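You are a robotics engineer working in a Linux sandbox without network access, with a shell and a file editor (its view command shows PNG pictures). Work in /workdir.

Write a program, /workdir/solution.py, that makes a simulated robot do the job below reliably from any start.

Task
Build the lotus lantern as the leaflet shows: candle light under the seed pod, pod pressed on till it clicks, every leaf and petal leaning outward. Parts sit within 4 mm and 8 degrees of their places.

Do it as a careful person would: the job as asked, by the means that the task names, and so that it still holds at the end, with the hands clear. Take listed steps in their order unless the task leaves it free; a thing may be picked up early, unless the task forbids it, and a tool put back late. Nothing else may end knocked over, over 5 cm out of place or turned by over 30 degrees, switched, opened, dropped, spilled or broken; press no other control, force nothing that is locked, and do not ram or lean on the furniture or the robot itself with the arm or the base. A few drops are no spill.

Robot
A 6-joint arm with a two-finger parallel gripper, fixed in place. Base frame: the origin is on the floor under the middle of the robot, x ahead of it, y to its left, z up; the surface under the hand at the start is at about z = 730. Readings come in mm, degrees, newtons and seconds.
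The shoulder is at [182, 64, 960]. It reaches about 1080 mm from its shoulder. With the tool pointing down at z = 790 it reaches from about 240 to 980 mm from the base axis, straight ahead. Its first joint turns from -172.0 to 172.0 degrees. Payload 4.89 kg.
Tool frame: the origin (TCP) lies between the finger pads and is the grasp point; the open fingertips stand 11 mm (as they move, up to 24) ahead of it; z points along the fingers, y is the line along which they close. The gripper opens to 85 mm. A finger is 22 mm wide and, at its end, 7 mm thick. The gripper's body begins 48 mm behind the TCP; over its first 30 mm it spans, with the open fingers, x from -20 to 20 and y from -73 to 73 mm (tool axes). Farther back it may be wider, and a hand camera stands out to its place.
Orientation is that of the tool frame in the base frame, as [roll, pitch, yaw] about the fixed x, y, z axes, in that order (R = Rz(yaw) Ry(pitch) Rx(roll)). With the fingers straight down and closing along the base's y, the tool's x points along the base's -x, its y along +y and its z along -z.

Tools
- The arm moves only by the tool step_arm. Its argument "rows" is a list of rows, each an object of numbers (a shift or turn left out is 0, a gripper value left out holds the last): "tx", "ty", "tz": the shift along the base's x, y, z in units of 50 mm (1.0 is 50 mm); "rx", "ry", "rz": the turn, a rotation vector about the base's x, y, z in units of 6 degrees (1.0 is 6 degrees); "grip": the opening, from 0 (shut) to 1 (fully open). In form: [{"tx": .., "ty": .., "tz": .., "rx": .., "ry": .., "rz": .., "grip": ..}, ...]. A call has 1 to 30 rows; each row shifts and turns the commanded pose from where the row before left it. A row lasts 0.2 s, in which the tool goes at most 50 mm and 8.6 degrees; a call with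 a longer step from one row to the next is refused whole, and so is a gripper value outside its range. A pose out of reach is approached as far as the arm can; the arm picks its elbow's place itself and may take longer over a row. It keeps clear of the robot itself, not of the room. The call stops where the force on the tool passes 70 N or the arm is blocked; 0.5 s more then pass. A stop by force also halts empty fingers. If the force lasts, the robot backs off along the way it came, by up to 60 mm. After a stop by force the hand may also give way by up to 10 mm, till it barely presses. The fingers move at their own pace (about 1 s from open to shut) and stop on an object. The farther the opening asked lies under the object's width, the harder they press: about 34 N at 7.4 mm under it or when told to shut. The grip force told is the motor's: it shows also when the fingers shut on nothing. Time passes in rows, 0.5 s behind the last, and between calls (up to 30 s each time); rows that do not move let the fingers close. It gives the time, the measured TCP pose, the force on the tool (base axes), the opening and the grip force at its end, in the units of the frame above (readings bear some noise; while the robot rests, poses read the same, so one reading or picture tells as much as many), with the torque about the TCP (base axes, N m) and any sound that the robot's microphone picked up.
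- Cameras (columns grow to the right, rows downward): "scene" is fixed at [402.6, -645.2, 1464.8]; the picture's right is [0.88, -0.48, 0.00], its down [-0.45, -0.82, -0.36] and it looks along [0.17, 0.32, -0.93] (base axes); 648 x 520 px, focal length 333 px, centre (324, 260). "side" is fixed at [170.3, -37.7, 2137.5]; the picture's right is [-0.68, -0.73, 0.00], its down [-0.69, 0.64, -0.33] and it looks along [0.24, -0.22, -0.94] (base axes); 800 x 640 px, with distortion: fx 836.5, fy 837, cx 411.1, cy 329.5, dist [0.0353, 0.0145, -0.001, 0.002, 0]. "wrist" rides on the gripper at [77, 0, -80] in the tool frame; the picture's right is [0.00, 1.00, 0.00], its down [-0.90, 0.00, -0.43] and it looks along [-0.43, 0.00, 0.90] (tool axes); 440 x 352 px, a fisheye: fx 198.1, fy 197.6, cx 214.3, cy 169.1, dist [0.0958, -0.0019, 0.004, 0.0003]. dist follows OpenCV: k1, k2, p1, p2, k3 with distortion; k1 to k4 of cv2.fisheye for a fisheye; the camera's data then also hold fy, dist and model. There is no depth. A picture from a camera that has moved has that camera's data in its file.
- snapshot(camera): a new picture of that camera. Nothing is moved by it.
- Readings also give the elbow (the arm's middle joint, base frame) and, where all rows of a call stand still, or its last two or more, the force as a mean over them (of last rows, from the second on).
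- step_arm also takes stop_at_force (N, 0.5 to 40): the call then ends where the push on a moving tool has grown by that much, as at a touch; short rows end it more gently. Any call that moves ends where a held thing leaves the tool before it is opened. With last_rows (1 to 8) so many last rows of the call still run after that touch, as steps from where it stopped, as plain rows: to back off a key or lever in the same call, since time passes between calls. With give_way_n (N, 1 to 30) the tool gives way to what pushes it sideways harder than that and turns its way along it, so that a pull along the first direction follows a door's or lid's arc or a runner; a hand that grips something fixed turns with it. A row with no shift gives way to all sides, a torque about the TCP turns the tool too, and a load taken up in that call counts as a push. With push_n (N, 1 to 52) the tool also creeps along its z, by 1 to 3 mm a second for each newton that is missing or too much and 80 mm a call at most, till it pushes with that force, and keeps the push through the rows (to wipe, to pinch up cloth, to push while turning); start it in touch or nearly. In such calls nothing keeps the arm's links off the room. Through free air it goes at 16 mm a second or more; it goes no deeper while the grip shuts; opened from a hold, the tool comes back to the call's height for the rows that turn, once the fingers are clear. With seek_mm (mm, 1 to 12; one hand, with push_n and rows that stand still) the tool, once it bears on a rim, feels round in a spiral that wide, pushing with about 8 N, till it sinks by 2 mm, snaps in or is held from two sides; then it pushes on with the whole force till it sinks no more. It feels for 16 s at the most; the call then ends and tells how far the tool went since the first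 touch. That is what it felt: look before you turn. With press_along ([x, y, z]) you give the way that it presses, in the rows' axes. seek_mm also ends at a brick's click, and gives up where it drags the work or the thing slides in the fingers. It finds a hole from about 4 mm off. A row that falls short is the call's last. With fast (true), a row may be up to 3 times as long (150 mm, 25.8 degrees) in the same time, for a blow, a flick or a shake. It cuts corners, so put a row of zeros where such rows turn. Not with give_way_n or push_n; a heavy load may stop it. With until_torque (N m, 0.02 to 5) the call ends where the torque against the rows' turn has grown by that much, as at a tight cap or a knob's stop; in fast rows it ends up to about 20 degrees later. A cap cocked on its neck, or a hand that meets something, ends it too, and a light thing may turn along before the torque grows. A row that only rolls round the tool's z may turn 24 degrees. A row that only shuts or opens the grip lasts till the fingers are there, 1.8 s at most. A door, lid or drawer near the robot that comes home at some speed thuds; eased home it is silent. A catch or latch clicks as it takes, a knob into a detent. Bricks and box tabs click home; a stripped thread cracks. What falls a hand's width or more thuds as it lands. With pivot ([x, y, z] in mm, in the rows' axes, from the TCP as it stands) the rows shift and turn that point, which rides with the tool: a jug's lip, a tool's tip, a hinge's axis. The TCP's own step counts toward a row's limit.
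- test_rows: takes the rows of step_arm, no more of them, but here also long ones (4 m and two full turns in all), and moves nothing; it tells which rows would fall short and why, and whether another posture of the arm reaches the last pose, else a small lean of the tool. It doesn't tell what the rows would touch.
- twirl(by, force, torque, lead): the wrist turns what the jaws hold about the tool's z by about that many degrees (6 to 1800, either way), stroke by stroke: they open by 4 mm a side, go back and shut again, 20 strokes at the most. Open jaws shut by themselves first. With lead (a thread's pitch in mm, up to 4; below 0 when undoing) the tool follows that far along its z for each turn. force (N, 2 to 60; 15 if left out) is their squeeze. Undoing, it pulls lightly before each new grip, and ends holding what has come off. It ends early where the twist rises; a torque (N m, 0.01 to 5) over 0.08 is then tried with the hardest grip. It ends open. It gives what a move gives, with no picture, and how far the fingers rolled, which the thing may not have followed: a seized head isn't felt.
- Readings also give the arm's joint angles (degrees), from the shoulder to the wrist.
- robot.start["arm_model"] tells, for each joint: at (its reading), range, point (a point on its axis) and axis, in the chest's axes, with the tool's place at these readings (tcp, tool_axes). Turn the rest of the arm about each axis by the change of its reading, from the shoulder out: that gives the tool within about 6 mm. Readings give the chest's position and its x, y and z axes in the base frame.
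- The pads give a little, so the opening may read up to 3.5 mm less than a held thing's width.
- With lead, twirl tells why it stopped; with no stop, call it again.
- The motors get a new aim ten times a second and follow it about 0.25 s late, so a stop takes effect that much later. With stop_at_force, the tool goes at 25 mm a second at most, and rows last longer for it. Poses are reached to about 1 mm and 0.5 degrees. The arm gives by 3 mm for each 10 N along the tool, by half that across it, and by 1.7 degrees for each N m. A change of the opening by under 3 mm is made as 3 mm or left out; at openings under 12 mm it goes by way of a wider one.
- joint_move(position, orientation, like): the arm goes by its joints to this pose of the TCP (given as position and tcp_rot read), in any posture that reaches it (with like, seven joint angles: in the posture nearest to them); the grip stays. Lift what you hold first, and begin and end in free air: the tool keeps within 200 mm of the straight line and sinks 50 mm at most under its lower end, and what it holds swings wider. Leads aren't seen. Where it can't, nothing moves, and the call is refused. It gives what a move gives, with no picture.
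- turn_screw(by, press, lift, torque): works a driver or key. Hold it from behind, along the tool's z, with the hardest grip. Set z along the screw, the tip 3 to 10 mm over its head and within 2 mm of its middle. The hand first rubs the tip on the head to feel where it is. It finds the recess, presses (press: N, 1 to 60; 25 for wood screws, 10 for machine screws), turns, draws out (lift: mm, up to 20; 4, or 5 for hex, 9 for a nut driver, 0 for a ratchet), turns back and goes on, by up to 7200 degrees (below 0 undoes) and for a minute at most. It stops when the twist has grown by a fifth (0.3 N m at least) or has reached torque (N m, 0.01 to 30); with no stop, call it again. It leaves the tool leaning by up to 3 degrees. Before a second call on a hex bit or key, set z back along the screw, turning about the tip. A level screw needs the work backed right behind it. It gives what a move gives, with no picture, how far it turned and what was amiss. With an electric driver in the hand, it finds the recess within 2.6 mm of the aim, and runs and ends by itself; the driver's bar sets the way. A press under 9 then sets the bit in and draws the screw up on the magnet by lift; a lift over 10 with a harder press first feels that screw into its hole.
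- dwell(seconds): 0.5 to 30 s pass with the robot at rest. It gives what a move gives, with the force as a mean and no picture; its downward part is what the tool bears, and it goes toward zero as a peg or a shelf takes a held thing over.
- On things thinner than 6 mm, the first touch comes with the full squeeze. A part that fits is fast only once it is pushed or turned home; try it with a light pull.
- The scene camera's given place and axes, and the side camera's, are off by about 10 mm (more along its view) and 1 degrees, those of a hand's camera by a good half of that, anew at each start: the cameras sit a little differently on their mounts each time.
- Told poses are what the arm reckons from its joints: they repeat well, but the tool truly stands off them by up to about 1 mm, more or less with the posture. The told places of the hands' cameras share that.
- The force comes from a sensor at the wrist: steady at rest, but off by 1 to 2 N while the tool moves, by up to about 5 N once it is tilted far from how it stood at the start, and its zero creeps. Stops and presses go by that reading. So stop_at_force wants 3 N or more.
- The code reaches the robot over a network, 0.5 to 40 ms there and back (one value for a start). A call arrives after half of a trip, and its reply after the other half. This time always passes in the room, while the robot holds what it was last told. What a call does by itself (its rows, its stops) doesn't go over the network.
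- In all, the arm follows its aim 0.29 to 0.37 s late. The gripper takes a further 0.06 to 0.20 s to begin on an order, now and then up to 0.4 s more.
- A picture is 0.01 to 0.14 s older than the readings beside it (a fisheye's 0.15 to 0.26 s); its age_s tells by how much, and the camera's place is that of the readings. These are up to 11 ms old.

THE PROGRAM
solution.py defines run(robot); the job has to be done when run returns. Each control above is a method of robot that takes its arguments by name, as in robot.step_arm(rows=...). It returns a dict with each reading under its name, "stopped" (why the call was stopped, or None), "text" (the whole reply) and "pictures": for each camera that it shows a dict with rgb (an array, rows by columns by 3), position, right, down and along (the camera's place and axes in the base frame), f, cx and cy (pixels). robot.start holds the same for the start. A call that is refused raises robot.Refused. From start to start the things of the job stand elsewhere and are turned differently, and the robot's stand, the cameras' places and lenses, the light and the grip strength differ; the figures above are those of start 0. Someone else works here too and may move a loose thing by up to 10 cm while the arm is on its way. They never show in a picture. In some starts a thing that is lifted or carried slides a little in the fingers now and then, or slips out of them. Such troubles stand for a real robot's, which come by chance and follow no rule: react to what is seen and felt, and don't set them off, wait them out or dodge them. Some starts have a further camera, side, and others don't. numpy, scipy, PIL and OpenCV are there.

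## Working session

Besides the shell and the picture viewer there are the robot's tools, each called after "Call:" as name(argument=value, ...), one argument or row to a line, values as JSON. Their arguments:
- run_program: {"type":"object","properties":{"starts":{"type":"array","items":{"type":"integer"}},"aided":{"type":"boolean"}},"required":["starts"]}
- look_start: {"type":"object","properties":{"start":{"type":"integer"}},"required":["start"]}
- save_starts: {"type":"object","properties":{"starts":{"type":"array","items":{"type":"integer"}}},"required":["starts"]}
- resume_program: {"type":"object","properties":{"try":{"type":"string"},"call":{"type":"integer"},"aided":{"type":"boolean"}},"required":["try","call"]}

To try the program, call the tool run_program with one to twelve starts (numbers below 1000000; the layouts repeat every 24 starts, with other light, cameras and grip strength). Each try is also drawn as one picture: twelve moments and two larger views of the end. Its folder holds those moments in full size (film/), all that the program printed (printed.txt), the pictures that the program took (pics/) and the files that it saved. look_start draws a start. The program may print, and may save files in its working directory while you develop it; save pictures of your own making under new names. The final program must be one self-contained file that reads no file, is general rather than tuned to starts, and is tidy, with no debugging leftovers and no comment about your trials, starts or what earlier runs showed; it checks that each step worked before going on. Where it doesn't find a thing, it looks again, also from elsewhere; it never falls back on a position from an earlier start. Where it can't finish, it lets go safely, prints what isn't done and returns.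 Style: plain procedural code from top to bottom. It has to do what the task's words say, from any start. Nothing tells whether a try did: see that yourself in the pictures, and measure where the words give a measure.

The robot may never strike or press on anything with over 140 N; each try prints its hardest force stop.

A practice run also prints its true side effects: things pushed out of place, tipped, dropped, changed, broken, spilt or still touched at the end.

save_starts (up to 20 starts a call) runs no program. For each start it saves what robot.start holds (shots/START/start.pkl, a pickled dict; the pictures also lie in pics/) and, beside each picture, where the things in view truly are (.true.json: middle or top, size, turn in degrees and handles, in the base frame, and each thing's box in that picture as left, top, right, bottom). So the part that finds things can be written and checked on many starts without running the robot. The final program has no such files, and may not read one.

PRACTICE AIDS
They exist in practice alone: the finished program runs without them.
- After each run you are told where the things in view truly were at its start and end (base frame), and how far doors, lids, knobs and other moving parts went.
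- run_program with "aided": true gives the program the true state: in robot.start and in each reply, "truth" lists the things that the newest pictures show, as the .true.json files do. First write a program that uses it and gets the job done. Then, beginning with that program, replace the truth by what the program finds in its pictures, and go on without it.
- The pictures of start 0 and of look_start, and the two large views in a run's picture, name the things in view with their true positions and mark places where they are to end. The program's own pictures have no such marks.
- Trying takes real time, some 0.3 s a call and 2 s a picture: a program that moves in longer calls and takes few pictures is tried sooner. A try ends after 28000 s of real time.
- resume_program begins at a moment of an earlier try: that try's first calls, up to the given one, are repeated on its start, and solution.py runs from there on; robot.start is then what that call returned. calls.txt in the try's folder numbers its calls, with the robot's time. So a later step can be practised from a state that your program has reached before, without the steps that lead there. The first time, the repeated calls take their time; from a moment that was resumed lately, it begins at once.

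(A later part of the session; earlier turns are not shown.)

```bash
cd /workdir && wc -l src/*.py dev/*.py && cat src/a_geometry.py src/b_arm.py src/c_shapes.py
```

```text
   106 src/a_geometry.py
    94 src/b_arm.py
   184 src/c_shapes.py
   160 src/d_vision.py
   316 src/e_find.py
   233 src/f_plan.py
   244 src/g_look.py
   272 src/h_work.py
    77 dev/base.py
    17 dev/brief.py
    23 dev/e1.py
    33 dev/e2.py
    78 dev/e3.py
    84 dev/e4.py
    33 dev/e5.py
    49 dev/fitlib.py
     8 dev/hand.py
    79 dev/hooks.py
    75 dev/lab.py
    13 dev/sheet.py
    10 dev/show.py
    15 dev/t1.py
    21 dev/t10.py
    24 dev/t11.py
     8 dev/t12.py
     8 dev/t13.py
     9 dev/t14.py
    15 dev/t15.py
    44 dev/t16.py
     8 dev/t17.py
    24 dev/t18.py
    10 dev/t19.py
    67 dev/t2.py
    11 dev/t20.py
    15 dev/t21.py
    15 dev/t22.py
    26 dev/t23.py
    15 dev/t24.py
    11 dev/t25.py
    18 dev/t26.py
    16 dev/t27.py
     4 dev/t3.py
    86 dev/t4.py
    13 dev/t5.py
    30 dev/t6.py
    20 dev/t7.py
    25 dev/t8.py
     9 dev/t9.py
    14 dev/xcommon.py
  2769 total
"""Builds the lotus lantern: candle light, seed pod, four leaves, eight pink and six white petals.

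Lengths are mm, angles degrees, forces N. A pose is a 4 x 4 matrix in the robot's base frame.
"""
import cv2
import numpy as np
from scipy.interpolate import CubicSpline
from scipy.optimize import least_squares
from scipy.spatial import Delaunay, cKDTree
from scipy.spatial.transform import Rotation

UP = np.array([0.0, 0.0, 1.0])


# ---------------------------------------------------------------- poses

def shift(x=0.0, y=0.0, z=0.0):
    pose = np.eye(4)
    pose[:3, 3] = x, y, z
    return pose


def turn(x=0.0, y=0.0, z=0.0):
    """The turn about a rotation vector."""
    pose = np.eye(4)
    pose[:3, :3] = cv2.Rodrigues(np.radians([float(x), float(y), float(z)]))[0]
    return pose


def inverse(pose):
    return np.linalg.inv(pose)


def apply(pose, points):
    return np.asarray(points, float) @ pose[:3, :3].T + pose[:3, 3]


def unit(vectors):
    return vectors / (np.linalg.norm(vectors, axis=-1, keepdims=True) + 1e-12)


def heading(vector):
    return np.degrees(np.arctan2(vector[1], vector[0]))


def turn_between(a, b):
    return np.degrees(cv2.Rodrigues(b[:3, :3] @ a[:3, :3].T)[0][:, 0])


def about(point, motion):
    """The motion, with its turn made about a point."""
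    return shift(*point) @ motion @ shift(*-np.asarray(point, float))


def gap(a, b, points):
    """How far apart two poses put the same points, at the most."""
    return np.linalg.norm(apply(a, points) - apply(b, points), axis=-1).max()


def circle(radius, z, count):
    angle = np.arange(count) * 2 * np.pi / count
    return np.c_[radius * np.cos(angle), radius * np.sin(angle), np.full(count, float(z))]


def grid(*axes):
    return np.stack(np.meshgrid(*axes, indexing="ij"), -1).reshape(-1, len(axes)).astype(float)


# ---------------------------------------------------------------- cameras

def make_view(picture):
    """A picture with its camera's pose; the camera's x is right, y down and z along the view."""
    pose = shift(*picture["position"])
    pose[:3, :3] = Rotation.from_matrix(np.c_[picture["right"], picture["down"], picture["along"]]).as_matrix()
    return {"rgb": np.asarray(picture["rgb"]), "pose": pose, "dist": picture.get("dist"),
            "fisheye": picture.get("model") == "fisheye",
            "focal": (float(picture["f"]), float(picture.get("fy", picture["f"]))),
            "centre": (float(picture["cx"]), float(picture["cy"]))}


def project(view, points, pose=None):
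    """Pixels (column, row) of points in the base frame."""
    pose = (view["pose"] if pose is None else pose).astype(points.dtype)
    x, y, depth = pose[:3, :3].T @ (points.reshape(-1, 3).T - pose[:3, 3:])
    radius, k = np.sqrt(x * x + y * y) + 1e-6, view["dist"]
    if view["fisheye"]:
        angle = np.arctan2(radius, depth)
        a2 = angle * angle
        scale = angle * (1 + a2 * (k[0] + a2 * (k[1] + a2 * (k[2] + a2 * k[3])))) / radius
    else:
        scale = 1 / np.maximum(depth, 1.0)
        if k is not None:
            r2 = np.minimum((radius * scale) ** 2, 2.0)
            scale = scale * (1 + r2 * (k[0] + r2 * (k[1] + r2 * k[4])))
    pixels = [flat * scale * focal + centre for flat, focal, centre in zip((x, y), view["focal"], view["centre"])]
    return np.stack(pixels, -1).reshape(points.shape[:-1] + (2,))


def sample(image, pixels):
    """The image's values at pixels, zero outside it."""
    flat = np.clip(pixels.reshape(-1, 2), -9, 9999).astype(np.float32)
    count = len(flat)
    padded = np.zeros((-(-count // 512) * 512 or 512, 2), np.float32)
    padded[:count] = flat
    values = cv2.remap(image, padded.reshape(-1, 512, 2), None, cv2.INTER_LINEAR)
    return values.reshape((-1,) + image.shape[2:])[:count].reshape(pixels.shape[:-1] + image.shape[2:])


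# ---------------------------------------------------------------- arm

AXIS = np.array([60.0, 0.0, 960.0])  # where the axes of the first two joints meet
UPPER_ARM, FOREARM, SIDESTEP, WRIST, HAND = 425.0, 392.2, 134.0, 100.0, 242.0
JOINT_LOW = np.array([-165.0, -60.0, 12.0, -60.0, 20.0, -177.0])
JOINT_HIGH = np.array([165.0, 105.0, 150.0, 195.0, 160.0, 177.0])


def posture(tools):
    """For tool poses: the joint angles, their least room to the limits, and the bends of the arm."""
    along, centre = tools[..., :3, 2], tools[..., :3, 3] - HAND * tools[..., :3, 2] - AXIS
    spread = np.hypot(centre[..., 0], centre[..., 1])
    q1 = np.arctan2(centre[..., 1], centre[..., 0]) - np.arcsin(SIDESTEP / np.maximum(spread, SIDESTEP))
    out = np.stack([np.cos(q1), np.sin(q1), 0 * q1], -1)
    side = np.cross(UP, out)
    link = unit(np.cross(along, side))
    wrist = centre - WRIST * link
    far, high = (wrist * out).sum(-1), wrist[..., 2]
    q3 = np.arccos(np.clip((far ** 2 + high ** 2 - UPPER_ARM ** 2 - FOREARM ** 2) / (2 * UPPER_ARM * FOREARM), -1, 1))
    q2 = np.arctan2(far, high) - np.arctan2(FOREARM * np.sin(q3), UPPER_ARM + FOREARM * np.cos(q3))
    q4 = q2 + q3 + np.arctan2(link[..., 2], (link * out).sum(-1))
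    q5 = np.arccos(np.clip((along * side).sum(-1), -1, 1))
    q6 = np.arctan2((link * tools[..., :3, 1]).sum(-1), -(link * tools[..., :3, 0]).sum(-1))
    angles = np.degrees(np.stack([q1, q2, q3, q4, q5, q6], -1))
    room = np.minimum(np.minimum(angles - JOINT_LOW, JOINT_HIGH - angles).min(-1), (spread - 230) / 5)
    elbow = UPPER_ARM * (out * np.sin(q2)[..., None] + UP * np.cos(q2)[..., None])
    return angles, room, np.stack([elbow, wrist - SIDESTEP * side, wrist, centre], -2) + AXIS


def take_reading(job, reply):
    tool = shift(*reply["position"])
    tool[:3, :3] = Rotation.from_euler("xyz", reply["tcp_rot"], degrees=True).as_matrix()
    job.update(tool=tool, width=reply["gripper_width"], text=reply.get("text", ""),
               force=np.array(reply.get("mean force", reply["contact_force"]), float))


def send(job, poses, opening=None, rest=0, **options):
    """Moves through the poses, a row each. Tells whether all rows were carried out."""
    poses = list(poses)
    poses += [poses[-1] if poses else job["aim"]] * rest
    for first in range(0, len(poses), 30):
        rows = []
        for pose in poses[first:first + 30]:
            step = np.r_[(pose[:3, 3] - job["aim"][:3, 3]) / 50, turn_between(job["aim"], pose) / 6]
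            rows.append(dict(zip(("tx", "ty", "tz", "rx", "ry", "rz"), np.round(step, 6).tolist())))
            job["aim"] = pose
        if opening is not None:
            rows[0]["grip"] = float(np.clip(opening / 85, 0, 1))
        reply = job["robot"].step_arm(rows=rows, **options)
        take_reading(job, reply)
        if reply["stopped"] or "out of reach" in reply["text"] or gap(job["aim"], job["tool"], circle(50, 0, 3)) > 25:
            job["aim"] = job["tool"]
            return False
    return True


def line(start, goal, step=30.0, swing=7.5):
    """Poses along the straight way to the goal."""
    way, twist = goal[:3, 3] - start[:3, 3], turn_between(start, goal)
    count = int(max(1, np.ceil(np.linalg.norm(way) / step), np.ceil(np.linalg.norm(twist) / swing)))
    return [shift(*way * k / count) @ about(start[:3, 3], turn(*twist * k / count)) @ start
            for k in range(1, count + 1)]


def sweep(start, goal, bow):
    """Poses along a way that bows to one side; the hand spins the way round that the wrist's last joint allows."""
    ends = []
    for pose in (start, goal):
        axis = np.cross(-UP, pose[:3, 2])
        lean = unit(axis) * np.degrees(np.arctan2(np.linalg.norm(axis), -pose[2, 2]))
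        facing = heading((turn(*-lean) @ pose)[:3, 0])
        angles = posture(pose)[0]
        facing += 360 * np.round((angles[0] + 180 - angles[5] - facing) / 360)
        ends.append(np.r_[pose[:3, 3], lean, facing])
    change = ends[1] - ends[0]
    count = int(max(1, np.ceil(np.linalg.norm(change[:3]) * np.hypot(1, np.pi * bow) / 46),
                    np.ceil(np.linalg.norm(change[3:]) / 8.2)))
    while True:
        values = np.linspace(*ends, count + 1)
        values[:, :3] += np.outer(bow * np.sin(np.linspace(0, np.pi, count + 1)), np.cross(UP, change[:3]))
        poses = [shift(*v[:3]) @ turn(*v[3:6]) @ turn(z=v[6]) @ turn(x=180) for v in values]
        if max(np.linalg.norm(turn_between(a, b)) for a, b in zip(poses, poses[1:])) < 8.5:
            return np.array(poses)
        count += 1


def move(job, goal, step=30.0, **options):
    return send(job, line(job["aim"], goal, step), **options)


def set_grip(job, opening):
    return send(job, [], opening=opening, rest=1)


# ---------------------------------------------------------------- shapes

TABLE = 729.7
SOCKET_DEPTH = 14.0
RING_TOP = 50.0  # the height of the ring in the base's middle; the candle goes into it and the pod over it
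DEPTHS = {"candle": 10.0, "pod": 12.0, "green": SOCKET_DEPTH, "pink": SOCKET_DEPTH, "white": SOCKET_DEPTH}
SAG = 3.0  # how far a petal tips outward in its socket
# The base's rings of sockets: count, radius, heading of the first, height of their mouths.
RINGS = {"green": (4, 78.0, 22.5, 30.0), "pink": (8, 56.0, 0.0, 42.0), "white": (6, 34.0, 30.0, 54.0)}
COUNTS = {"candle": 1, "pod": 1, "green": 4, "pink": 8, "white": 6}  # in the leaflet's order
TAB = (2.35, 6.85, 26.0)  # half its thickness, half its width, its length
WIRE = 0.8  # the radius of the wire round a blade
LEAFLET_HALF_WIDTH, LEAFLET_LENGTH, LEAFLET_LEAN = 211.0, 305.0, 30.0
TIERS = ((89.0, 16.0), (68.0, 28.0), (46.0, 40.0))


def finger_tip(width):
    """How far the fingertips stand ahead of the TCP."""
    return np.sqrt(56.8 ** 2 - (width / 2 - 5.4) ** 2) - 32.0


def hand_pieces(width):
    """One half of the hand as convex pieces: half their breadth along the tool's x, and their y-z outline."""
    y, z = width / 2, finger_tip(width)
    return [(11.0, np.array([(y, z), (y + 7.5, z), (y + 7.5, z - 38), (y, z - 38)])),
            (10.5, np.array([(y + 7, z - 18), (y + 13, z - 18), (y + 29.5, z - 48), (y + 2, z - 48)])),
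            (19.5, np.array([(y + 3, z - 40), (y + 13, z - 42), (24, -82), (5, -76)])),
            (13.5, np.array([(y + 2, z - 45), (y + 27, z - 45), (y + 32, z - 50), (69 + y / 8, -84), (10, -88)])),
            (38.0, np.array([(0, -63), (22, -63), (42, -90), (42, -160), (0, -160)]))]


def corners(piece):
    half, outline = piece
    return np.vstack([np.c_[np.full(len(outline), x), outline] for x in (-half, half)])


def block(low, high, pitch):
    """Points on the faces of a box."""
    points = grid(*[np.linspace(a, b, int(np.ceil((b - a) / pitch)) + 1) for a, b in zip(low, high)])
    return points[(np.isclose(points, low) | np.isclose(points, high)).any(1)]


def drum(radius, low, high, pitch):
    """Points on the side and the top of an upright cylinder."""
    rings = [(radius, z) for z in np.linspace(low, high, int((high - low) / pitch) + 2)]
    rings += [(r, high) for r in np.arange(radius - pitch, 0, -pitch)]
    return np.vstack([circle(r, z, int(2 * np.pi * r / pitch) + 2) for r, z in rings])


def petal_shape(colour, root, lean, length, half_widths, rim_bow, rib_bow, rest_tilt):
    """A petal in its own frame: the origin at the tab's end, z up the tab, and leaning toward x."""
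    blade = shift(root[0], 0, root[1]) @ turn(y=lean)
    half_width = CubicSpline([0, .04, .12, .25, .42, .6, .78, .92, 1], half_widths + [0.3])

    def on_blade(along, across):
        along, across = np.broadcast_arrays(along, across)
        rim = 4 * along * (1 - along) * np.polyval(rim_bow, 2 * along - 1)
        rib = 4 * along * (1 - along) * np.polyval(rib_bow[:3], 2 * along - 1) + rib_bow[3]
        return apply(blade, np.stack([rib + (rim - rib) * across ** 2, across * half_width(along), along * length], -1))

    def curve(along, across):
        points = on_blade(along, across)
        tangents = unit(on_blade(along + 0.001, across) - points)
        outward = points - on_blade(along, across - np.copysign(0.1, across))
        return np.array([points, tangents, unit(np.cross(np.cross(tangents, outward), tangents))])

    fine = np.linspace(0, 1, 201)
    widest = fine[half_width(fine).argmax()]
    steps = np.linspace(0.17, 0.985, 24) ** 1.5
    rim = curve(np.r_[steps, steps], np.repeat([1.0, -1.0], 24))
    sheet = np.vstack([on_blade(along, np.linspace(-1, 1, int(half_width(along) / 1.6) + 2))
                       for along in np.linspace(0, 1, int(length / 2.8))])
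    skin = on_blade(*grid(np.linspace(0.2, 0.8, 4), [-0.5, 0.5]).T)
    tab = block((-TAB[0], -TAB[1], 0), TAB, 30)
    outward = np.repeat([(0, -1, 0), (0, 1, 0), (0, 0, -1)], [6, 6, 4], axis=0)
    face = np.vstack([grid(TAB[:1], [-TAB[1], TAB[1]], np.linspace(2, 20, 6)), grid(TAB[:1], [-4.5, -1.5, 1.5, 4.5], [0])])
    centre, tip = on_blade(widest, 1.0) * (1, 0, 1), on_blade(1.0, 1.0)
    return {"centre": centre, "grip": centre, "width": 2 * half_width(widest) + 0.2, "rest": turn(y=rest_tilt),
            "overturned": turn(y=-90 - heading((tip[2], tip[0] + TAB[0]))),
            "rim": rim, "rib": curve(np.linspace(0.12, 0.9, 12), 0.0),
            "tab": np.array([face, np.cross((1, 0, 0), outward), outward]),
            "cloud": np.vstack([sheet, block(tab[0], TAB, 3.6)]), "hulls": [np.vstack([rim[0], sheet[::7]]), tab],
            "pattern": [(colour, 1.0, np.vstack([skin, (rim[0] - 3 * rim[2])[1::3]])),
                        (colour, -0.6, (rim[0] + 2.5 * rim[2])[2::3]),
                        ("edge", 0.5, np.vstack([rim[0][::4], on_blade(np.linspace(0.15, 0.85, 6), 0.0)])),
                        ("edge", -0.3, skin),
                        ("pale", 0.3, grid([0], [-4, 4], [3, 11, 19])),
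                        ("pale", -0.1, np.array([(0, 11, 6), (0, -11, 6), (0, 0, -5)]))]}


def round_shape(colour, body, top, grip_height):
    """A round part that stands on its frame's origin: a body and a top, each by its radius and the height of its end."""
    (radius, height), widest = body, max(body[0], top[0])
    return {"centre": height / 2 * UP, "grip": grip_height * UP, "width": 2 * widest, "rest": np.eye(4),
            "hulls": [np.vstack([circle(r, z, 36) for z in ends]) for r, *ends in ((*body, 0), (*top, height))],
            "cloud": np.vstack([drum(radius, 0, height, 3.0), drum(top[0], height, top[1], 2.7)]),
            "pattern": [(colour, 1.2, np.vstack([circle(0.72 * radius, share * height, 8) for share in (.1, .55, 1)])),
                        (colour, -0.8, np.vstack([circle(radius + 5, -2, 10), circle(widest + 5, grip_height + 6, 10)]))]}


def rack_shape(half_width, first, pitch, count, rows):
    sockets = grid(first + pitch * np.arange(count), rows, [0])
    cloud = [block((-142, -half_width, z), (142, half_width, z), pitch) for z, pitch in ((12, 2.8), (6, 6.0))]
    cloud += [socket + block((-5.7, -10.3, 12), (5.7, 10.3, 26), 3.6) for socket in sockets]
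    border = np.vstack([grid(np.linspace(-.9, .9, 8), [-1, 1], [1]), grid([-1, 1], [-.6, 0, .6], [1])])
    return {"centre": np.zeros(3), "cloud": np.vstack(cloud),
            "pattern": [("dark", 1.0, np.vstack([socket + grid([-3.5, 3.5], [-8, 8], [22]) for socket in sockets])),
                        ("dark", -0.5, np.vstack([socket + grid([-14, 14], [-17, 17], [16]) for socket in sockets])),
                        ("board", 1.0, border * (138, half_width - 4, 12)),
                        ("board", -1.0, border * (147, half_width + 5, 8))]}


def stand_shape():
    """The other kit's stand: two rails with three loose wire hoops on them."""
    def hoops(extra, pitch):
        return np.vstack([circle(r + extra, 32, int(6.3 * r / pitch)) + (x, 0, 0) for x, r in ((-79, 69), (-79, 40), (79, 56))])

    return {"centre": np.zeros(3),
            "cloud": np.vstack([block((-152, -31, 0), (152, 31, 34), 4.0), hoops(4, 2.5) + 2 * UP, hoops(4, 2.5) - 3 * UP]),
            "pattern": [("pale", 1.0, hoops(0, 16)), ("pale", -1.0, np.vstack([hoops(-8, 32), hoops(8, 32)]))]}


def leaflet_shape():
    """A leaflet stands like a tent; its frame lies in the middle of its front edge, with x to the back."""
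    half, face = LEAFLET_HALF_WIDTH, turn(y=LEAFLET_LEAN)
    front = apply(face, block((0, -half, 0), (0, half, LEAFLET_LENGTH), 6.0))
    sides = np.eye(4), shift(2 * front[:, 0].max()) @ turn(z=180)
    margins = [np.vstack([grid([0], np.linspace(-.9, .9, 14) * half, [inset]),
                          grid([0], [inset - half, half - inset], np.linspace(20, 140, 5))]) for inset in (4, 20, -4, -20)]
    return {"centre": np.zeros(3), "cloud": np.vstack([apply(side, front) for side in sides]),
            "hulls": [apply(side @ face, corner + block((0, 0, 0), (0, half / 3, 75), 40)) for side in sides
                      for corner in grid([0], np.arange(-3, 3) * half / 3, [0, 75, 150])],
            "pattern": [("white", 1.0, apply(face, np.vstack(margins[:2]))),
                        ("white", -1.0, apply(face, np.vstack(margins[2:])))]}


def seat(kind, number):
    """The place of a part in the lantern, in the frame of the lantern's base."""
    if kind not in RINGS:
        return shift(z=RING_TOP - DEPTHS[kind])
    count, radius, first, top = RINGS[kind]
    return turn(z=first + 360 * number / count) @ shift(radius, 0, top - SOCKET_DEPTH)


def socket_edges():
    """Points on the edges of the base's golden rims, the way along them and the way out of the gold."""
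    points, outward = [], []
    for kind, ring in RINGS.items():
        for number in range(ring[0]):
            mouth = seat(kind, number) @ shift(z=SOCKET_DEPTH)
            for x, y, sign in ((5.7, 10.25, 1), (2.85, 7.3, -1), (-5.7, -10.25, -1), (-2.85, -7.3, 1)):
                points.append(apply(mouth, [(x, -.6 * y, 0), (x, 0, 0), (x, .6 * y, 0), (-.3 * x, y, 0), (.3 * x, y, 0)]))
                outward.append(sign * mouth[:3, [0, 0, 0, 1, 1]].T)
    for radius, sign in ((15.5, 1), (11.4, -1)):
        points.append(circle(radius, RING_TOP, 24))
        outward.append(circle(sign, 0, 24))
    return np.vstack(points), np.cross(UP, np.vstack(outward)), np.vstack(outward)


def base_cloud():
    tiers = [drum(radius, top - 14, top, 3.6) for radius, top in TIERS] + [drum(15.5, 40, RING_TOP, 3.6)]
    socket = block((-5.7, -10.3, 0), (5.7, 10.3, SOCKET_DEPTH), 3.6)
    return np.vstack(tiers + [apply(seat(kind, k), socket) for kind in RINGS for k in range(RINGS[kind][0])])


SOCKET_EDGES = socket_edges()
SHAPES = {
    "green": petal_shape("green", (-0.75, 26.2), 63.65, 64.84, [5.08, 9.63, 15.8, 22.67, 27.52, 26.96, 20.09, 9.93],
                         [-0.69, -0.4, -1.94], [-0.64, -0.7, 2.48, 1.38], 43.0),
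    "pink": petal_shape("pink", (-1.35, 25.9), 39.08, 85.47, [4.94, 11.09, 18.15, 24.3, 27.26, 25.1, 17.97, 8.77],
                        [-0.88, 0.46, 3.77], [-0.87, -0.93, 7.34, 2.19], 58.0),
    "white": petal_shape("white", (-1.6, 25.5), 18.93, 76.06, [4.91, 9.32, 14.29, 18.62, 20.61, 19.04, 13.79, 6.8],
                         [-0.94, 0.23, 4.93], [0.35, -0.6, 8.07, 1.19], 72.0),
    "candle": round_shape("red", (11.1, 26.0), (2.8, 41.0), 22.0),
    "pod": round_shape("yellow", (18.5, 49.0), (22.3, 56.0), 53.0),
    "base": {"centre": np.zeros(3), "cloud": base_cloud()},
    "leaflet": leaflet_shape(),
    "stand": stand_shape(),
    "pink rack": rack_shape(70, -115, 72.0, 4, [-40, 40]),
    "white rack": rack_shape(28, -122, 49.3, 6, [0]),
    "green rack": rack_shape(30, -116, 70.0, 4, [0]),
}
```

```bash
cd /workdir && cat src/d_vision.py src/e_find.py
```

```text
# ---------------------------------------------------------------- pictures

def tones(rgb):
    """Logarithmic magenta-to-green, blue-to-red and brightness: light and colour casts only shift them."""
    mix = np.array([[1, -2, 1], [-1, 0, 1], [0, 1, 0]], np.float32)
    return np.log(rgb.astype(np.float32) + 10) @ mix.T


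def ramp(values, low, high):
    return np.clip((values - low) / (high - low), 0, 1)


def mount(job, view):
    """Places a wrist picture by the tool's pose, and marks the pixels that the hand leaves clear."""
    view["pose"] = view["tool"] @ job["eye"]
    lit = cv2.blur(view["rgb"].max(2), (5, 5)) > 6
    clear = cv2.erode(lit.astype(np.uint8), np.ones((9, 9)), borderValue=0)
    for piece in hand_pieces(view["width"]):
        for side in (1, -1):
            pixels = project(view, corners(piece) * (1, side, 1), job["eye"])
            cv2.fillConvexPoly(clear, cv2.convexHull(np.round(pixels).astype(np.int32)), 0)
    view["clear"] = cv2.erode(clear, np.ones((5, 5)))
    return view


def cross_lines(view, points, tangents, outward):
    """For points of an outline: their pixels, the way out across it, and its pixels per mm along x, y and z."""
    pixels = project(view, points + np.vstack([np.zeros(3), np.eye(3) * 0.1])[:, None])
    slopes = np.moveaxis(pixels[1:] - pixels[0], 0, -1) * 10
    along = unit(np.einsum("nij,nj->ni", slopes, tangents))
    normals = along[:, ::-1] * (1, -1)
    rates = np.einsum("ni,nij->nj", normals, slopes)
    sign = np.sign((rates * outward).sum(1))[:, None]
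    return pixels[0], normals * sign, rates * sign


def profiles(view, pixels, normals, offsets):
    """The colours at offsets along each normal."""
    spots = (pixels[:, None] + normals[:, None] * offsets[..., None]).astype(np.float32)
    return cv2.remap(view["rgb"], spots, None, cv2.INTER_CUBIC).astype(np.float32)


def peaks(scores, offsets):
    """Where each row of scores is highest, between the steps, and how high."""
    best = np.clip(scores.argmax(1), 1, len(offsets) - 2)
    before, top, after = (scores[np.arange(len(best)), best + k] for k in (-1, 0, 1))
    between = np.clip(0.5 * (after - before) / np.maximum(2 * top - before - after, 1e-6), -1, 1)
    return offsets[best] + between * (offsets[1] - offsets[0]), top * (top >= np.maximum(before, after))


def motion_rows(points, rates, centre):
    """How a small shift and a turn about the centre move outline points across the outline."""
    return np.c_[rates, np.radians(np.cross(points - centre, rates))]


def solve(rows, misses, weights, noise, held_rows, held_misses):
    """The step that best makes up for the misses; those far beyond the noise count for little."""
    step = np.zeros(rows.shape[1])
    for _ in range(4):
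        trust = weights / (1 + ((misses - rows @ step) / noise) ** 2)
        step = np.linalg.solve((rows.T * trust) @ rows + held_rows.T @ held_rows,
                               (rows.T * trust) @ misses + held_rows.T @ held_misses)
    return step


def nudge(pose, centre, step):
    return shift(*step[:3]) @ about(centre, turn(*step[3:6])) @ pose


# ---------------------------------------------------------------- the base

def top_view(view, image, middle, half, pitch):
    """The image laid on the level square about a point, and the places of its cells."""
    steps = np.arange(-half, half + 0.1, pitch)
    cells = (middle + grid(steps, steps, [0])).reshape(len(steps), len(steps), 3)
    return sample(image, project(view, cells)), cells


def spot_base(views, middle, half, count):
    """Likely places of the base: green discs of its size with plain bench around them."""
    radius = np.hypot(*np.mgrid[-30:31, -30:31]) * 4
    disc, band = radius < 86, (radius > 96) & (radius < 120)
    total = 0
    for view in views:
        rgb, cells = top_view(view, view["rgb"], np.r_[middle[:2], TABLE + 18], half, 4.0)
        tone, lit = tones(rgb), rgb.sum(2) > 45
        tone -= np.median(tone[lit & (np.linalg.norm(cells - middle, axis=2) < 600)], axis=0)
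        green = lit & (tone[..., 1] - tone[..., 0] > 0.6) & (tone[..., 0] < -0.2)
        score = cv2.filter2D(green.astype(np.float32), -1, disc / disc.sum() - band / band.sum(), borderType=0)
        total = total + score * (2 if view["fisheye"] else 1)
    places = []
    for _ in range(count):
        places.append(cells[np.unravel_index(total.argmax(), total.shape)] - 18 * UP)
        total[np.linalg.norm(cells - places[-1], axis=2) < 150] = -9
    return places


def goldness(rgb):
    return rgb[..., 0].astype(np.float32) - 0.5 * rgb[..., 2].astype(np.float32)


def guess_base(view, place, reach):
    """The pose near a place that lays the most socket rims on gold."""
    points, _, outward = SOCKET_EDGES
    gold = np.log(np.maximum(goldness(view["rgb"]), 0) + 25)
    gold = cv2.GaussianBlur(gold, (0, 0), 1.2) - cv2.GaussianBlur(gold, (0, 0), 5)
    pose = shift(*place)
    for span, pitch, angles in ((reach, 2.5, np.arange(0, 180, 3.0)), (2.1, 0.7, np.arange(-3, 3.1, 0.75))):
        steps = np.arange(-span, span + 0.1, pitch)
        offsets = grid(steps, steps, [0])
        scores = np.array([sample(gold, project(view, apply(pose @ turn(z=angle), (points - 1.4 * outward)[::3])
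                                                + offsets[:, None])).mean(1) for angle in angles])
        angle, offset = np.unravel_index(scores.argmax(), scores.shape)
        pose = shift(*offsets[offset]) @ pose @ turn(z=angles[angle])
    return pose


def rim_edges(view, base, reach):
    """The golden rims' edges in a picture: model points, their rates, how far off they are seen, and weights."""
    points, tangents, outward = SOCKET_EDGES
    points = apply(base, points)
    pixels, normals, rates = cross_lines(view, points, tangents @ base[:3, :3].T, outward @ base[:3, :3].T)
    offsets = np.arange(-reach - 0.5, reach + 0.6, 0.25)
    gold = goldness(profiles(view, pixels, normals, offsets))
    misses, strength = peaks(gold[:, :-4] - gold[:, 4:], offsets[2:-2])
    return points, rates, misses, ramp(strength, 6, 20) * sample(view["clear"], pixels)


def first_base(job, views, place):
    """Finds the base in each picture by itself, and takes the pose that most of them agree on."""
    guesses = [guess_base(view, place, 25) for view in views]
    doubled = np.exp(2j * np.radians([heading(guess[:3, 0]) for guess in guesses]))
    usual = doubled[np.abs(doubled[:, None] - doubled).sum(1).argmin()]
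    middle = np.median([guess[:3, 3] for guess in guesses], axis=0)
    job["base"] = shift(*middle) @ turn(z=np.degrees(np.angle(usual)) / 2)
    return [guess if guess[:3, 0] @ job["base"][:3, 0] > 0 else guess @ turn(z=180) for guess in guesses]


def calibrate(job, views, guesses=()):
    """Fits the base's pose and the wrist camera's mounting to the pictures. Tells how well they agree."""
    held, moved = np.diag([.01, .01, 2, 30, 30, .01, .2, .2, .2, 1, 1, 1]), np.zeros(12)
    for reach in (10.0,) * bool(guesses) + (2.5, 2.5, 2.5, 1.5, 1.5, 1.5):
        rows, misses, weights = [], [], []
        points = apply(job["base"], SOCKET_EDGES[0])
        for number, view in enumerate(views):
            seen, rates, miss, weight = rim_edges(view, guesses[number] if reach > 5 else job["base"], min(reach, 2.5))
            own = motion_rows(apply(inverse(view["pose"]), points), rates @ view["pose"][:3, :3], 0)
            rows.append(np.c_[motion_rows(points, rates, job["base"][:3, 3]), -own])
            misses.append(miss + ((seen - points) * rates).sum(1))
            weights.append(weight * (np.abs(seen - points).max() < 25))
        misses, weights = np.concatenate(misses), np.concatenate(weights)
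        step = solve(np.vstack(rows), misses, weights, 0.3 * reach, held, -held @ moved)
        moved += step
        job["base"] = nudge(job["base"], job["base"][:3, 3], step)
        job["eye"] = job["eye"] @ shift(*step[6:9]) @ turn(*step[9:])
        for view in views:
            view["pose"] = view["tool"] @ job["eye"]
    return np.mean(weights * (np.abs(misses) < 0.6))


# ---------------------------------------------------------------- finding things

WOOD = np.array([140.0, 106.0, 78.0])  # the bench's colour in neutral light
TINTS = {"green": (-0.7, 1.0, -0.3), "pink": (0.6, -1.2, 0.6), "white": (-0.6, 0.0, 1.0),
         "candle": (0.7, -1.2, 0.3), "pod": (0.0, 0.7, -0.9)}


def measure_wood(job, views):
    """The bench's colour around the base; all other colours are judged against it."""
    spots = apply(job["base"], np.vstack([circle(radius, 0, 90) for radius in range(110, 300, 20)]))
    colours = [sample(view["rgb"], project(view, spots))[sample(view["clear"], project(view, spots)) > 0] for view in views]
    job["wood"] = np.median(tones(np.vstack(colours)), axis=0)
    job["balance"] = (WOOD / np.median(np.vstack(colours), axis=0)).astype(np.float32)


def read_colours(job, view):
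    """Adds a map for each colour: 100 where the picture has it, -100 where it hasn't, 0 where it can't tell."""
    magenta, blue, light = np.moveaxis(tones(cv2.GaussianBlur(view["rgb"], (0, 0), 0.6)) - job["wood"], -1, 0)
    wood = ramp(np.abs(magenta), 0.16, 0.08) * ramp(np.abs(blue), 0.26, 0.16) * ramp(light, -0.9, -0.6)
    bench = light[wood * view["clear"] > 0.9]
    light = light - (np.percentile(bench, 45) if len(bench) > 2000 else 0)
    pale = ramp(blue, 0.13, 0.26) * ramp(np.abs(magenta - 0.05), 0.3, 0.15) * ramp(light, -0.65, -0.35)
    shares = {"green": ramp(magenta - 0.5 * light, -0.5, -0.9) * ramp(blue - 0.5 * magenta, 0.35, 0.5),
              "pink": ramp(magenta, 0.11, 0.24) * ramp(blue, -0.35, -0.15) * ramp(light, -1.0, -0.7),
              "white": pale * ramp(np.abs(magenta - 0.05), 0.2, 0.1) * ramp(light, -0.35, -0.05),
              "yellow": ramp(magenta, -0.12, -0.25) * ramp(blue - 0.5 * magenta, 0.36, 0.24) * ramp(light, -1.0, -0.7),
              "red": ramp(magenta, 0.2, 0.4) * ramp(blue, -0.03, -0.15),
              "dark": ramp(light, -0.3, -0.7) * ramp(np.abs(magenta), 0.4, 0.2),
              "board": 0.5 + wood * np.clip(light - 0.1, -0.5, 0.5), "wood": wood, "pale": pale,
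              "edge": cv2.blur(ramp(cv2.morphologyEx(light, cv2.MORPH_GRADIENT, np.ones((3, 3))), 0.04, 0.16), (3, 3))}
    view["maps"] = {name: ((200 * share - 100) * view["clear"]).astype(np.int16) for name, share in shares.items()}
    return view


def motions(steps):
    """Many motions at once, each from a shift and a rotation vector."""
    poses = np.tile(np.eye(4), (len(steps), 1, 1))
    poses[:, :3, :3] = Rotation.from_rotvec(steps[:, 3:], degrees=True).as_matrix()
    poses[:, :3, 3] = steps[:, :3]
    return poses


def apply_all(poses, points):
    return points @ np.swapaxes(poses[..., :3, :3], -1, -2) + poses[..., None, :3, 3]


def best_views(views, point, count):
    """The pictures that show a place nearest and most freely."""
    around = point + circle(28, 0, 8)
    worth = np.array([sample(view["clear"], project(view, around)).mean() ** 2
                      / np.linalg.norm(view["pose"][:3, 3] - point) for view in views])
    return [views[k] for k in np.argsort(-worth)[:min(count, max(3, np.sum(worth > 0.3 * worth.max())))]]


def likeness(views, shape, poses):
    """For each pose, how well the thing's pattern of colours lies on the pictures: 1 at the best."""
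    total, pattern = np.zeros(len(poses)), shape["pattern"]
    for colour, weight, points in pattern:
        points = apply_all(poses, points).astype(np.float32)
        for view in views:
            total += weight * sample(view["maps"][colour], project(view, points)).mean(1)
    return total / (100 * max(len(views), 1) * sum(abs(weight) for _, weight, _ in pattern))


def oddness(shape, poses):
    """How unlikely it is that a part rests like that: sunk into the bench, above it, or far from its usual lie."""
    lowest = apply_all(poses, np.vstack([hull[::1 + len(hull) // 16] for hull in shape["hulls"]]))[..., 2].min(1) - TABLE
    upright = np.maximum(poses[:, 2, :3] @ shape["rest"][2, :3], poses[:, 2, 2])
    return ramp(lowest, -1, -40) + 0.04 * ramp(lowest, 2, 12) + ramp(lowest, 16, 200) + 0.08 * ramp(upright, 1, 0)


def search(views, shape, poses, spread, keep, resting=False):
    """Improves the most likely of the poses by ever smaller random steps. Gives poses and scores, the best first."""
    chance = np.random.default_rng(1)

    def rate(trials):
        return likeness(views, shape, trials) - (oddness(shape, trials) if resting else 0)

    scores, marks, chosen = rate(poses), apply_all(poses, shape["cloud"][::len(shape["cloud"]) // 8]), []
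    for _ in range(keep):
        chosen.append(scores.argmax())
        scores[np.abs(marks - marks[chosen[-1]]).max((1, 2)) < 8 * spread[0]] -= 9
    poses = poses[chosen]
    for size in 0.8 ** np.arange(10):
        steps = chance.normal(size=(24, 6)) * spread * size
        steps = np.vstack([steps, -steps])
        centres = np.array([shift(*apply(pose, shape["centre"])) for pose in poses])
        trials = centres[:, None] @ motions(steps) @ (inverse(centres) @ poses)[:, None]
        order = np.argsort(-rate(trials.reshape(-1, 4, 4)).reshape(keep, -1), axis=1)
        poses = centres @ motions(np.array([.35, .25, .17, .13, .1]) @ steps[order[:, :5]]) @ inverse(centres) @ poses
    scores = rate(poses)
    return poses[np.argsort(-scores)], np.sort(scores)[::-1]


def level_poses(frame, xs, ys, angles):
    return frame @ motions(grid(xs, ys, [0], [0], [0], angles))


def thing(kind, pose, **more):
    cloud = apply(pose, SHAPES[kind]["cloud"])
    return {"kind": kind, "pose": pose, "cloud": cloud, "tree": cKDTree(cloud),
            "centre": apply(pose, SHAPES[kind]["centre"]), **more}


def find_bench(job, views):
    """The frame of the work place: at the base, with x toward the leaflet. Tells how well the leaflet is seen."""
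    poses = np.vstack([level_poses(job["base"] @ turn(z=angle), np.arange(100, 320, 12), np.arange(-120, 121, 30), [0])
                       for angle in range(0, 360, 6)])
    poses, scores = search(views, SHAPES["leaflet"], poses, (5, 12, 0, 0, 0, 2), 3)
    job["bench"] = shift(*job["base"][:3, 3]) @ turn(z=heading(poses[0][:3, 0]))
    job["fixtures"] = [thing("leaflet", poses[0])]
    return scores[0]


def find_fixture(views, kind, poses):
    """A fixed thing, at or near the best of many poses."""
    scores = np.zeros(len(poses))
    _, patches = np.unique(np.round((poses[:, :2, 3] - poses[0, :2, 3]) / 120), axis=0, return_inverse=True)
    for patch in range(patches.max() + 1):
        within = patches.ravel() == patch
        scores[within] = likeness(best_views(views, poses[within, :3, 3].mean(0), 5), SHAPES[kind], poses[within])
    poses = poses[np.argsort(-scores)[:100]]
    poses, scores = search(best_views(views, poses[0][:3, 3], 8), SHAPES[kind], poses, (3, 4, 0, 0, 0, 1.2), 4)
    return thing(kind, poses[0], score=scores[0])


def find_fixtures(job, views):
    """The leaflet, the leaflet and the stand of the kit beside it, and the three racks."""
    leaflet, bench = job["fixtures"][0]["pose"], job["bench"]
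    theirs = find_fixture(views, "leaflet", level_poses(leaflet, [0], np.r_[-900:-440:15, 440:900:15], [0]))
    side = np.sign(apply(inverse(bench), theirs["centre"])[1])
    stand = find_fixture(views, "stand", level_poses(bench, np.arange(-60, 61, 3), side * np.arange(380, 580, 3), [0]))
    job["fixtures"] = [find_fixture(views, "leaflet", leaflet[None]), theirs, stand]
    poses = level_poses(bench, np.arange(-100, 101, 7), np.arange(-420, 421, 10), np.arange(-12, 13, 4))
    for kind in ("pink rack", "white rack", "green rack"):
        poses = poses[job["fixtures"][-1]["tree"].query(poses[:, :3, 3], distance_upper_bound=25)[0] > 25]
        job["fixtures"].append(find_fixture(views, kind, poses))


def find_table(job, views):
    """The bare places on the bench this side of the other kit, and the stretch of the bench that they span."""
    cells, theirs = grid(np.arange(-560, 480, 8), np.arange(-680, 681, 8), [0]), job["fixtures"][2]["centre"]
    cells = apply(job["bench"], cells[cells[:, 1] / apply(inverse(job["bench"]), theirs)[1] < 1.05]).astype(np.float32)
    job["bare"] = cKDTree(cells[chart(views, cells, ["wood"])[0] > 0.2])
    job["table"] = Delaunay(cv2.convexHull(job["bare"].data[:, :2].astype(np.float32))[:, 0])


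def silhouette(view, corners, pitch):
    """Points along the outline of a convex body in a picture, with the ways along it and out of it."""
    ends = corners[cv2.convexHull(project(view, corners).astype(np.float32), returnPoints=False)[:, 0]]
    ways = np.roll(ends, -1, 0) - ends
    lengths = np.linalg.norm(ways, axis=1)
    marks = np.arange(pitch / 2, lengths.sum(), pitch)
    side = np.searchsorted(np.cumsum(lengths), marks)
    points = ends[side] + unit(ways[side]) * (marks - (np.cumsum(lengths) - lengths)[side])[:, None]
    outward = unit(np.cross(ways[side], points - view["pose"][:3, 3]))
    return points, unit(ways[side]), outward * np.sign(((points - corners.mean(0)) * outward).sum(1))[:, None]


def beside(view, points, corners, margin):
    """Which of the points show outside a convex body's outline, by some pixels."""
    outline = cv2.convexHull(project(view, corners).astype(np.float32))
    return np.array([cv2.pointPolygonTest(outline, pixel, True) < -margin for pixel in project(view, points)], bool)


def unhidden(view, points, others):
    """Which of the points no other thing hides from the camera; others is a tree of those things' points."""
    clear = sample(view["clear"], project(view, points)) > 0
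    if others is None:
        return clear
    rays = points[:, None] + unit(view["pose"][:3, 3] - points)[:, None] * np.arange(4, 100, 4.0)[:, None]
    return clear & np.isinf(others.query(rays, distance_upper_bound=2.8)[0]).all(1)


def edges(job, view, kind, pose, reach, others):
    """A part's edges in a picture: model points, their rates, how far off they are seen, weights, and their sort."""
    shape, camera = SHAPES[kind], apply(inverse(pose), view["pose"][:3, 3])
    if kind in RINGS:
        tab = shape["tab"] * (np.sign(camera[0]), 1, 1)
        free = beside(view, apply(pose, tab[0]), apply(pose, shape["rim"][0]), 2)
        lines = {"tab": tab[:, (tab[2] @ unit(camera) < 0.15) & free], "rim": shape["rim"], "rib": shape["rib"]}
        lines = {sort: (apply(pose, each[0]), *each[1:] @ pose[:3, :3].T) for sort, each in lines.items()}
    else:
        hulls = [apply(pose, hull) for hull in shape["hulls"]]
        outlines = [np.array(silhouette(view, hull, 3.5)) for hull in hulls]
        lines = {"solid": np.hstack([each[:, beside(view, each[0], other, 1)] for each, other in zip(outlines, hulls[::-1])])}
    points, tangents, outward = (np.vstack(each) for each in zip(*lines.values()))
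    sorts = np.repeat(list(lines), [len(each[0]) for each in lines.values()])
    pixels, normals, rates = cross_lines(view, points, tangents, outward)
    scale = np.linalg.norm(rates, axis=1)
    shown = unhidden(view, points, others) & ((rates * outward).sum(1) > 0.3 * scale)
    offsets, wire = np.arange(-reach, reach + 0.1, 0.25), (WIRE * scale * (sorts == "rim"))[:, None]

    def colours(extra):
        return profiles(view, pixels, normals, offsets + extra) * job["balance"]

    inner, outer = colours(-wire - 0.6) - colours(-wire + 0.6), colours(wire - 0.6) - colours(wire + 0.6)
    paler = np.maximum(outer @ TINTS["white"], 0)
    left, right = colours(-1.3), colours(1.3)
    scores = {"solid": inner @ TINTS[kind],
              "tab": np.linalg.norm(outer, axis=2) * 0.4 + paler,
              "rim": np.linalg.norm(outer, axis=2) * 0.3 + paler if kind == "white" else inner @ TINTS[kind] + 0.3 * paler,
              "rib": 0.4 * (np.linalg.norm(2 * colours(0) - left - right, axis=2) - np.linalg.norm(left - right, axis=2))}
    scores = np.select([(sorts == sort)[:, None] for sort in scores], list(scores.values()))
    misses, strength = peaks(scores * (1 - 0.35 * (offsets / reach) ** 2), offsets)
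    misses -= np.where(sorts == "rim", -0.29 if kind == "white" else 0.07, 0.08 * (sorts == "tab"))
    return [each[shown] for each in (points, rates, misses, ramp(strength, 3, 10), sorts)]


def refine(job, views, kind, pose, others=None, reaches=(3.0, 2.0, 1.5, 1.5), prior=None):
    """Fits a part's edges to the pictures. Gives its pose and the share of its edges that are seen where they belong."""
    held, moved = np.diag([.1, .1, .1, .1, .1, .1]) if prior is None else prior, np.zeros(6)
    for reach in reaches:
        found = [edges(job, view, kind, pose, reach, others) for view in views]
        points, rates, misses, weights, sorts = (np.concatenate(each) for each in zip(*found))
        centre = apply(pose, SHAPES[kind]["centre"])
        rows = motion_rows(points, rates, centre)
        step = solve(rows, misses, weights, 0.25 * reach, held, -held @ moved)
        pose, moved = nudge(pose, centre, step), moved + step
    agreed = weights * ramp(np.abs(misses - rows @ step), 0.9, 0.4)
    return pose, agreed.sum() / max(len(agreed), (35 if kind in RINGS else 15) * min(len(views), 3))


def without(views, things, colours):
    """The pictures with what the things cover taken out of some of their colour maps."""
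    hulls = [apply(each["pose"], hull) for each in things for hull in SHAPES[each["kind"]]["hulls"]]
    rest = []
    for view in views:
        mask = np.zeros_like(view["clear"])
        for hull in hulls:
            if ((hull - view["pose"][:3, 3]) @ view["pose"][:3, 2]).min() > 0:
                cv2.fillConvexPoly(mask, cv2.convexHull(np.round(project(view, hull)).astype(np.int32)), 1)
        mask = cv2.dilate(mask, np.ones((3, 3))) > 0
        maps = {colour: np.where(mask, np.int16(-10), view["maps"][colour]) for colour in colours if mask.any()}
        rest.append(dict(view, maps=view["maps"] | maps))
    return rest


def tree_near(things, point, reach):
    clouds = [other["cloud"][np.abs(other["cloud"] - point).max(1) < reach] for other in things]
    return cKDTree(np.vstack(clouds + [np.zeros(3)]), balanced_tree=False)


def lying_poses(kind, place, count, scatter=4.0):
    """Random ways for a part to lie or stand with its middle near a place."""
    shape, chance = SHAPES[kind], np.random.default_rng(2)
    if kind in RINGS:
        ways = [(shape["rest"], 4), (shape["rest"], 20), (shape["rest"], 20), (shape["rest"], 45), (np.eye(4), 3),
                (shape["overturned"], 4), (shape["overturned"], 20)]
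    else:
        ways = [(np.eye(4), 0), (turn(y=90), 5)]
    poses = []
    for attitude, wobble in ways:
        steps = chance.normal(size=(count, 6)) * (1, 1, 1.5, 0, 0, 0) * scatter
        steps[:, 5] = np.arange(count) * 360 / count
        poses.append(motions(steps) @ motions(chance.normal(size=(count, 6)) * (0, 0, 0, wobble, wobble, 0)) @ attitude)
    return shift(*place) @ np.vstack(poses) @ shift(*-shape["centre"])


def chart(views, cells, colours):
    """For each colour, how much the pictures agree that the places have it: from -1 (not, or unseen) to 1."""
    sums, weights = -25, 0.25
    for view in views:
        pixels = project(view, cells)
        weight = np.minimum(330 / np.linalg.norm(cells - view["pose"][:3, 3].astype(np.float32), axis=-1), 1) ** 3
        sums = sums + weight * np.array([sample(view["maps"][colour], pixels) for colour in colours])
        weights = weights + weight * sample(view["clear"], pixels)
    return sums / (100 * weights)


def fit_part(job, views, kind, place, others):
    """The best pose for a part near a place, and its merit: its likeness plus the share of its edges that are seen."""
    shape = SHAPES[kind]
    poses, scores = search(views[:4], shape, lying_poses(kind, place, 300, 7.0), (2.5, 2.5, 2.5, 8, 8, 8), 6, True)
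    centre = apply(poses[0], shape["centre"])
    poses = np.vstack([poses, lying_poses(kind, centre, 200, 2.5)])
    poses, scores = search(views, shape, poses, (1.5, 1.5, 1.5, 6, 6, 6), 5, True)
    fits = [refine(job, views, kind, pose, others) for pose in poses[scores > scores[0] - 0.08][:4]]
    poses, qualities = (np.array(each) for each in zip(*fits))
    merits = likeness(views, shape, poses) - oddness(shape, poses) + qualities
    return poses[merits.argmax()], merits.max()


def find_parts(job, views, known, middle, half):
    """Adds to the known parts those that the pictures show besides, in a rectangle about a place on the bench."""
    axes = [np.arange(-h, h + 1, 6.0) for h in half] + [np.arange(6, 90, 11.0)]
    frame = shift(*middle[:2], TABLE) @ turn(z=heading(job["bench"][:3, 0]))
    cells = apply(frame, grid(*axes)).astype(np.float32).reshape(*map(len, axes), 3)
    possible = job["table"].find_simplex(cells[..., :2]) >= 0
    for leaflet in job["fixtures"][:2]:
        x, y, _ = np.moveaxis(apply(inverse(leaflet["pose"] @ turn(y=LEAFLET_LEAN)), cells), -1, 0)
        possible &= (x < -3 - 10 * (cells[..., 2] > TABLE + 20)) | (np.abs(y) > LEAFLET_HALF_WIDTH)
    parts = list(known)
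    for least in (1.1, 0.8):
        for kind, count in COUNTS.items():
            wanted, found = count - sum(part["kind"] == kind for part in parts), []
            if wanted <= 0:
                continue
            colour = SHAPES[kind]["pattern"][0][0]
            hints = without(views, parts + job["fixtures"][:2] * (kind == "white"), [colour])
            shares = cv2.GaussianBlur(chart(hints, cells, [colour])[0], (0, 0), SHAPES[kind]["width"] / 30)
            shares[~possible] = -1
            trials = 0
            while shares.max() > -0.3 and trials < 2 * wanted + 3 and (least < 1 or len(found) < wanted):
                place = cells[np.unravel_index(shares.argmax(), shares.shape)].astype(float)
                shares[np.linalg.norm((cells - place) * (1, 1, 0.7), axis=-1) < 20] = -1
                near = without(best_views(views, place, 6), parts + found, [colour, "pale", "edge"])
                if chart(near, place + circle(6, 0, 6), [colour]).mean() > -0.05:
                    trials += 1
                    pose, merit = fit_part(job, near, kind, place, tree_near(parts + found + job["fixtures"], place, 130))
                    if merit > least:
                        found.append(thing(kind, pose, merit=merit))
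            parts += sorted(found, key=lambda part: -part["merit"])[:wanted]
    return parts
```

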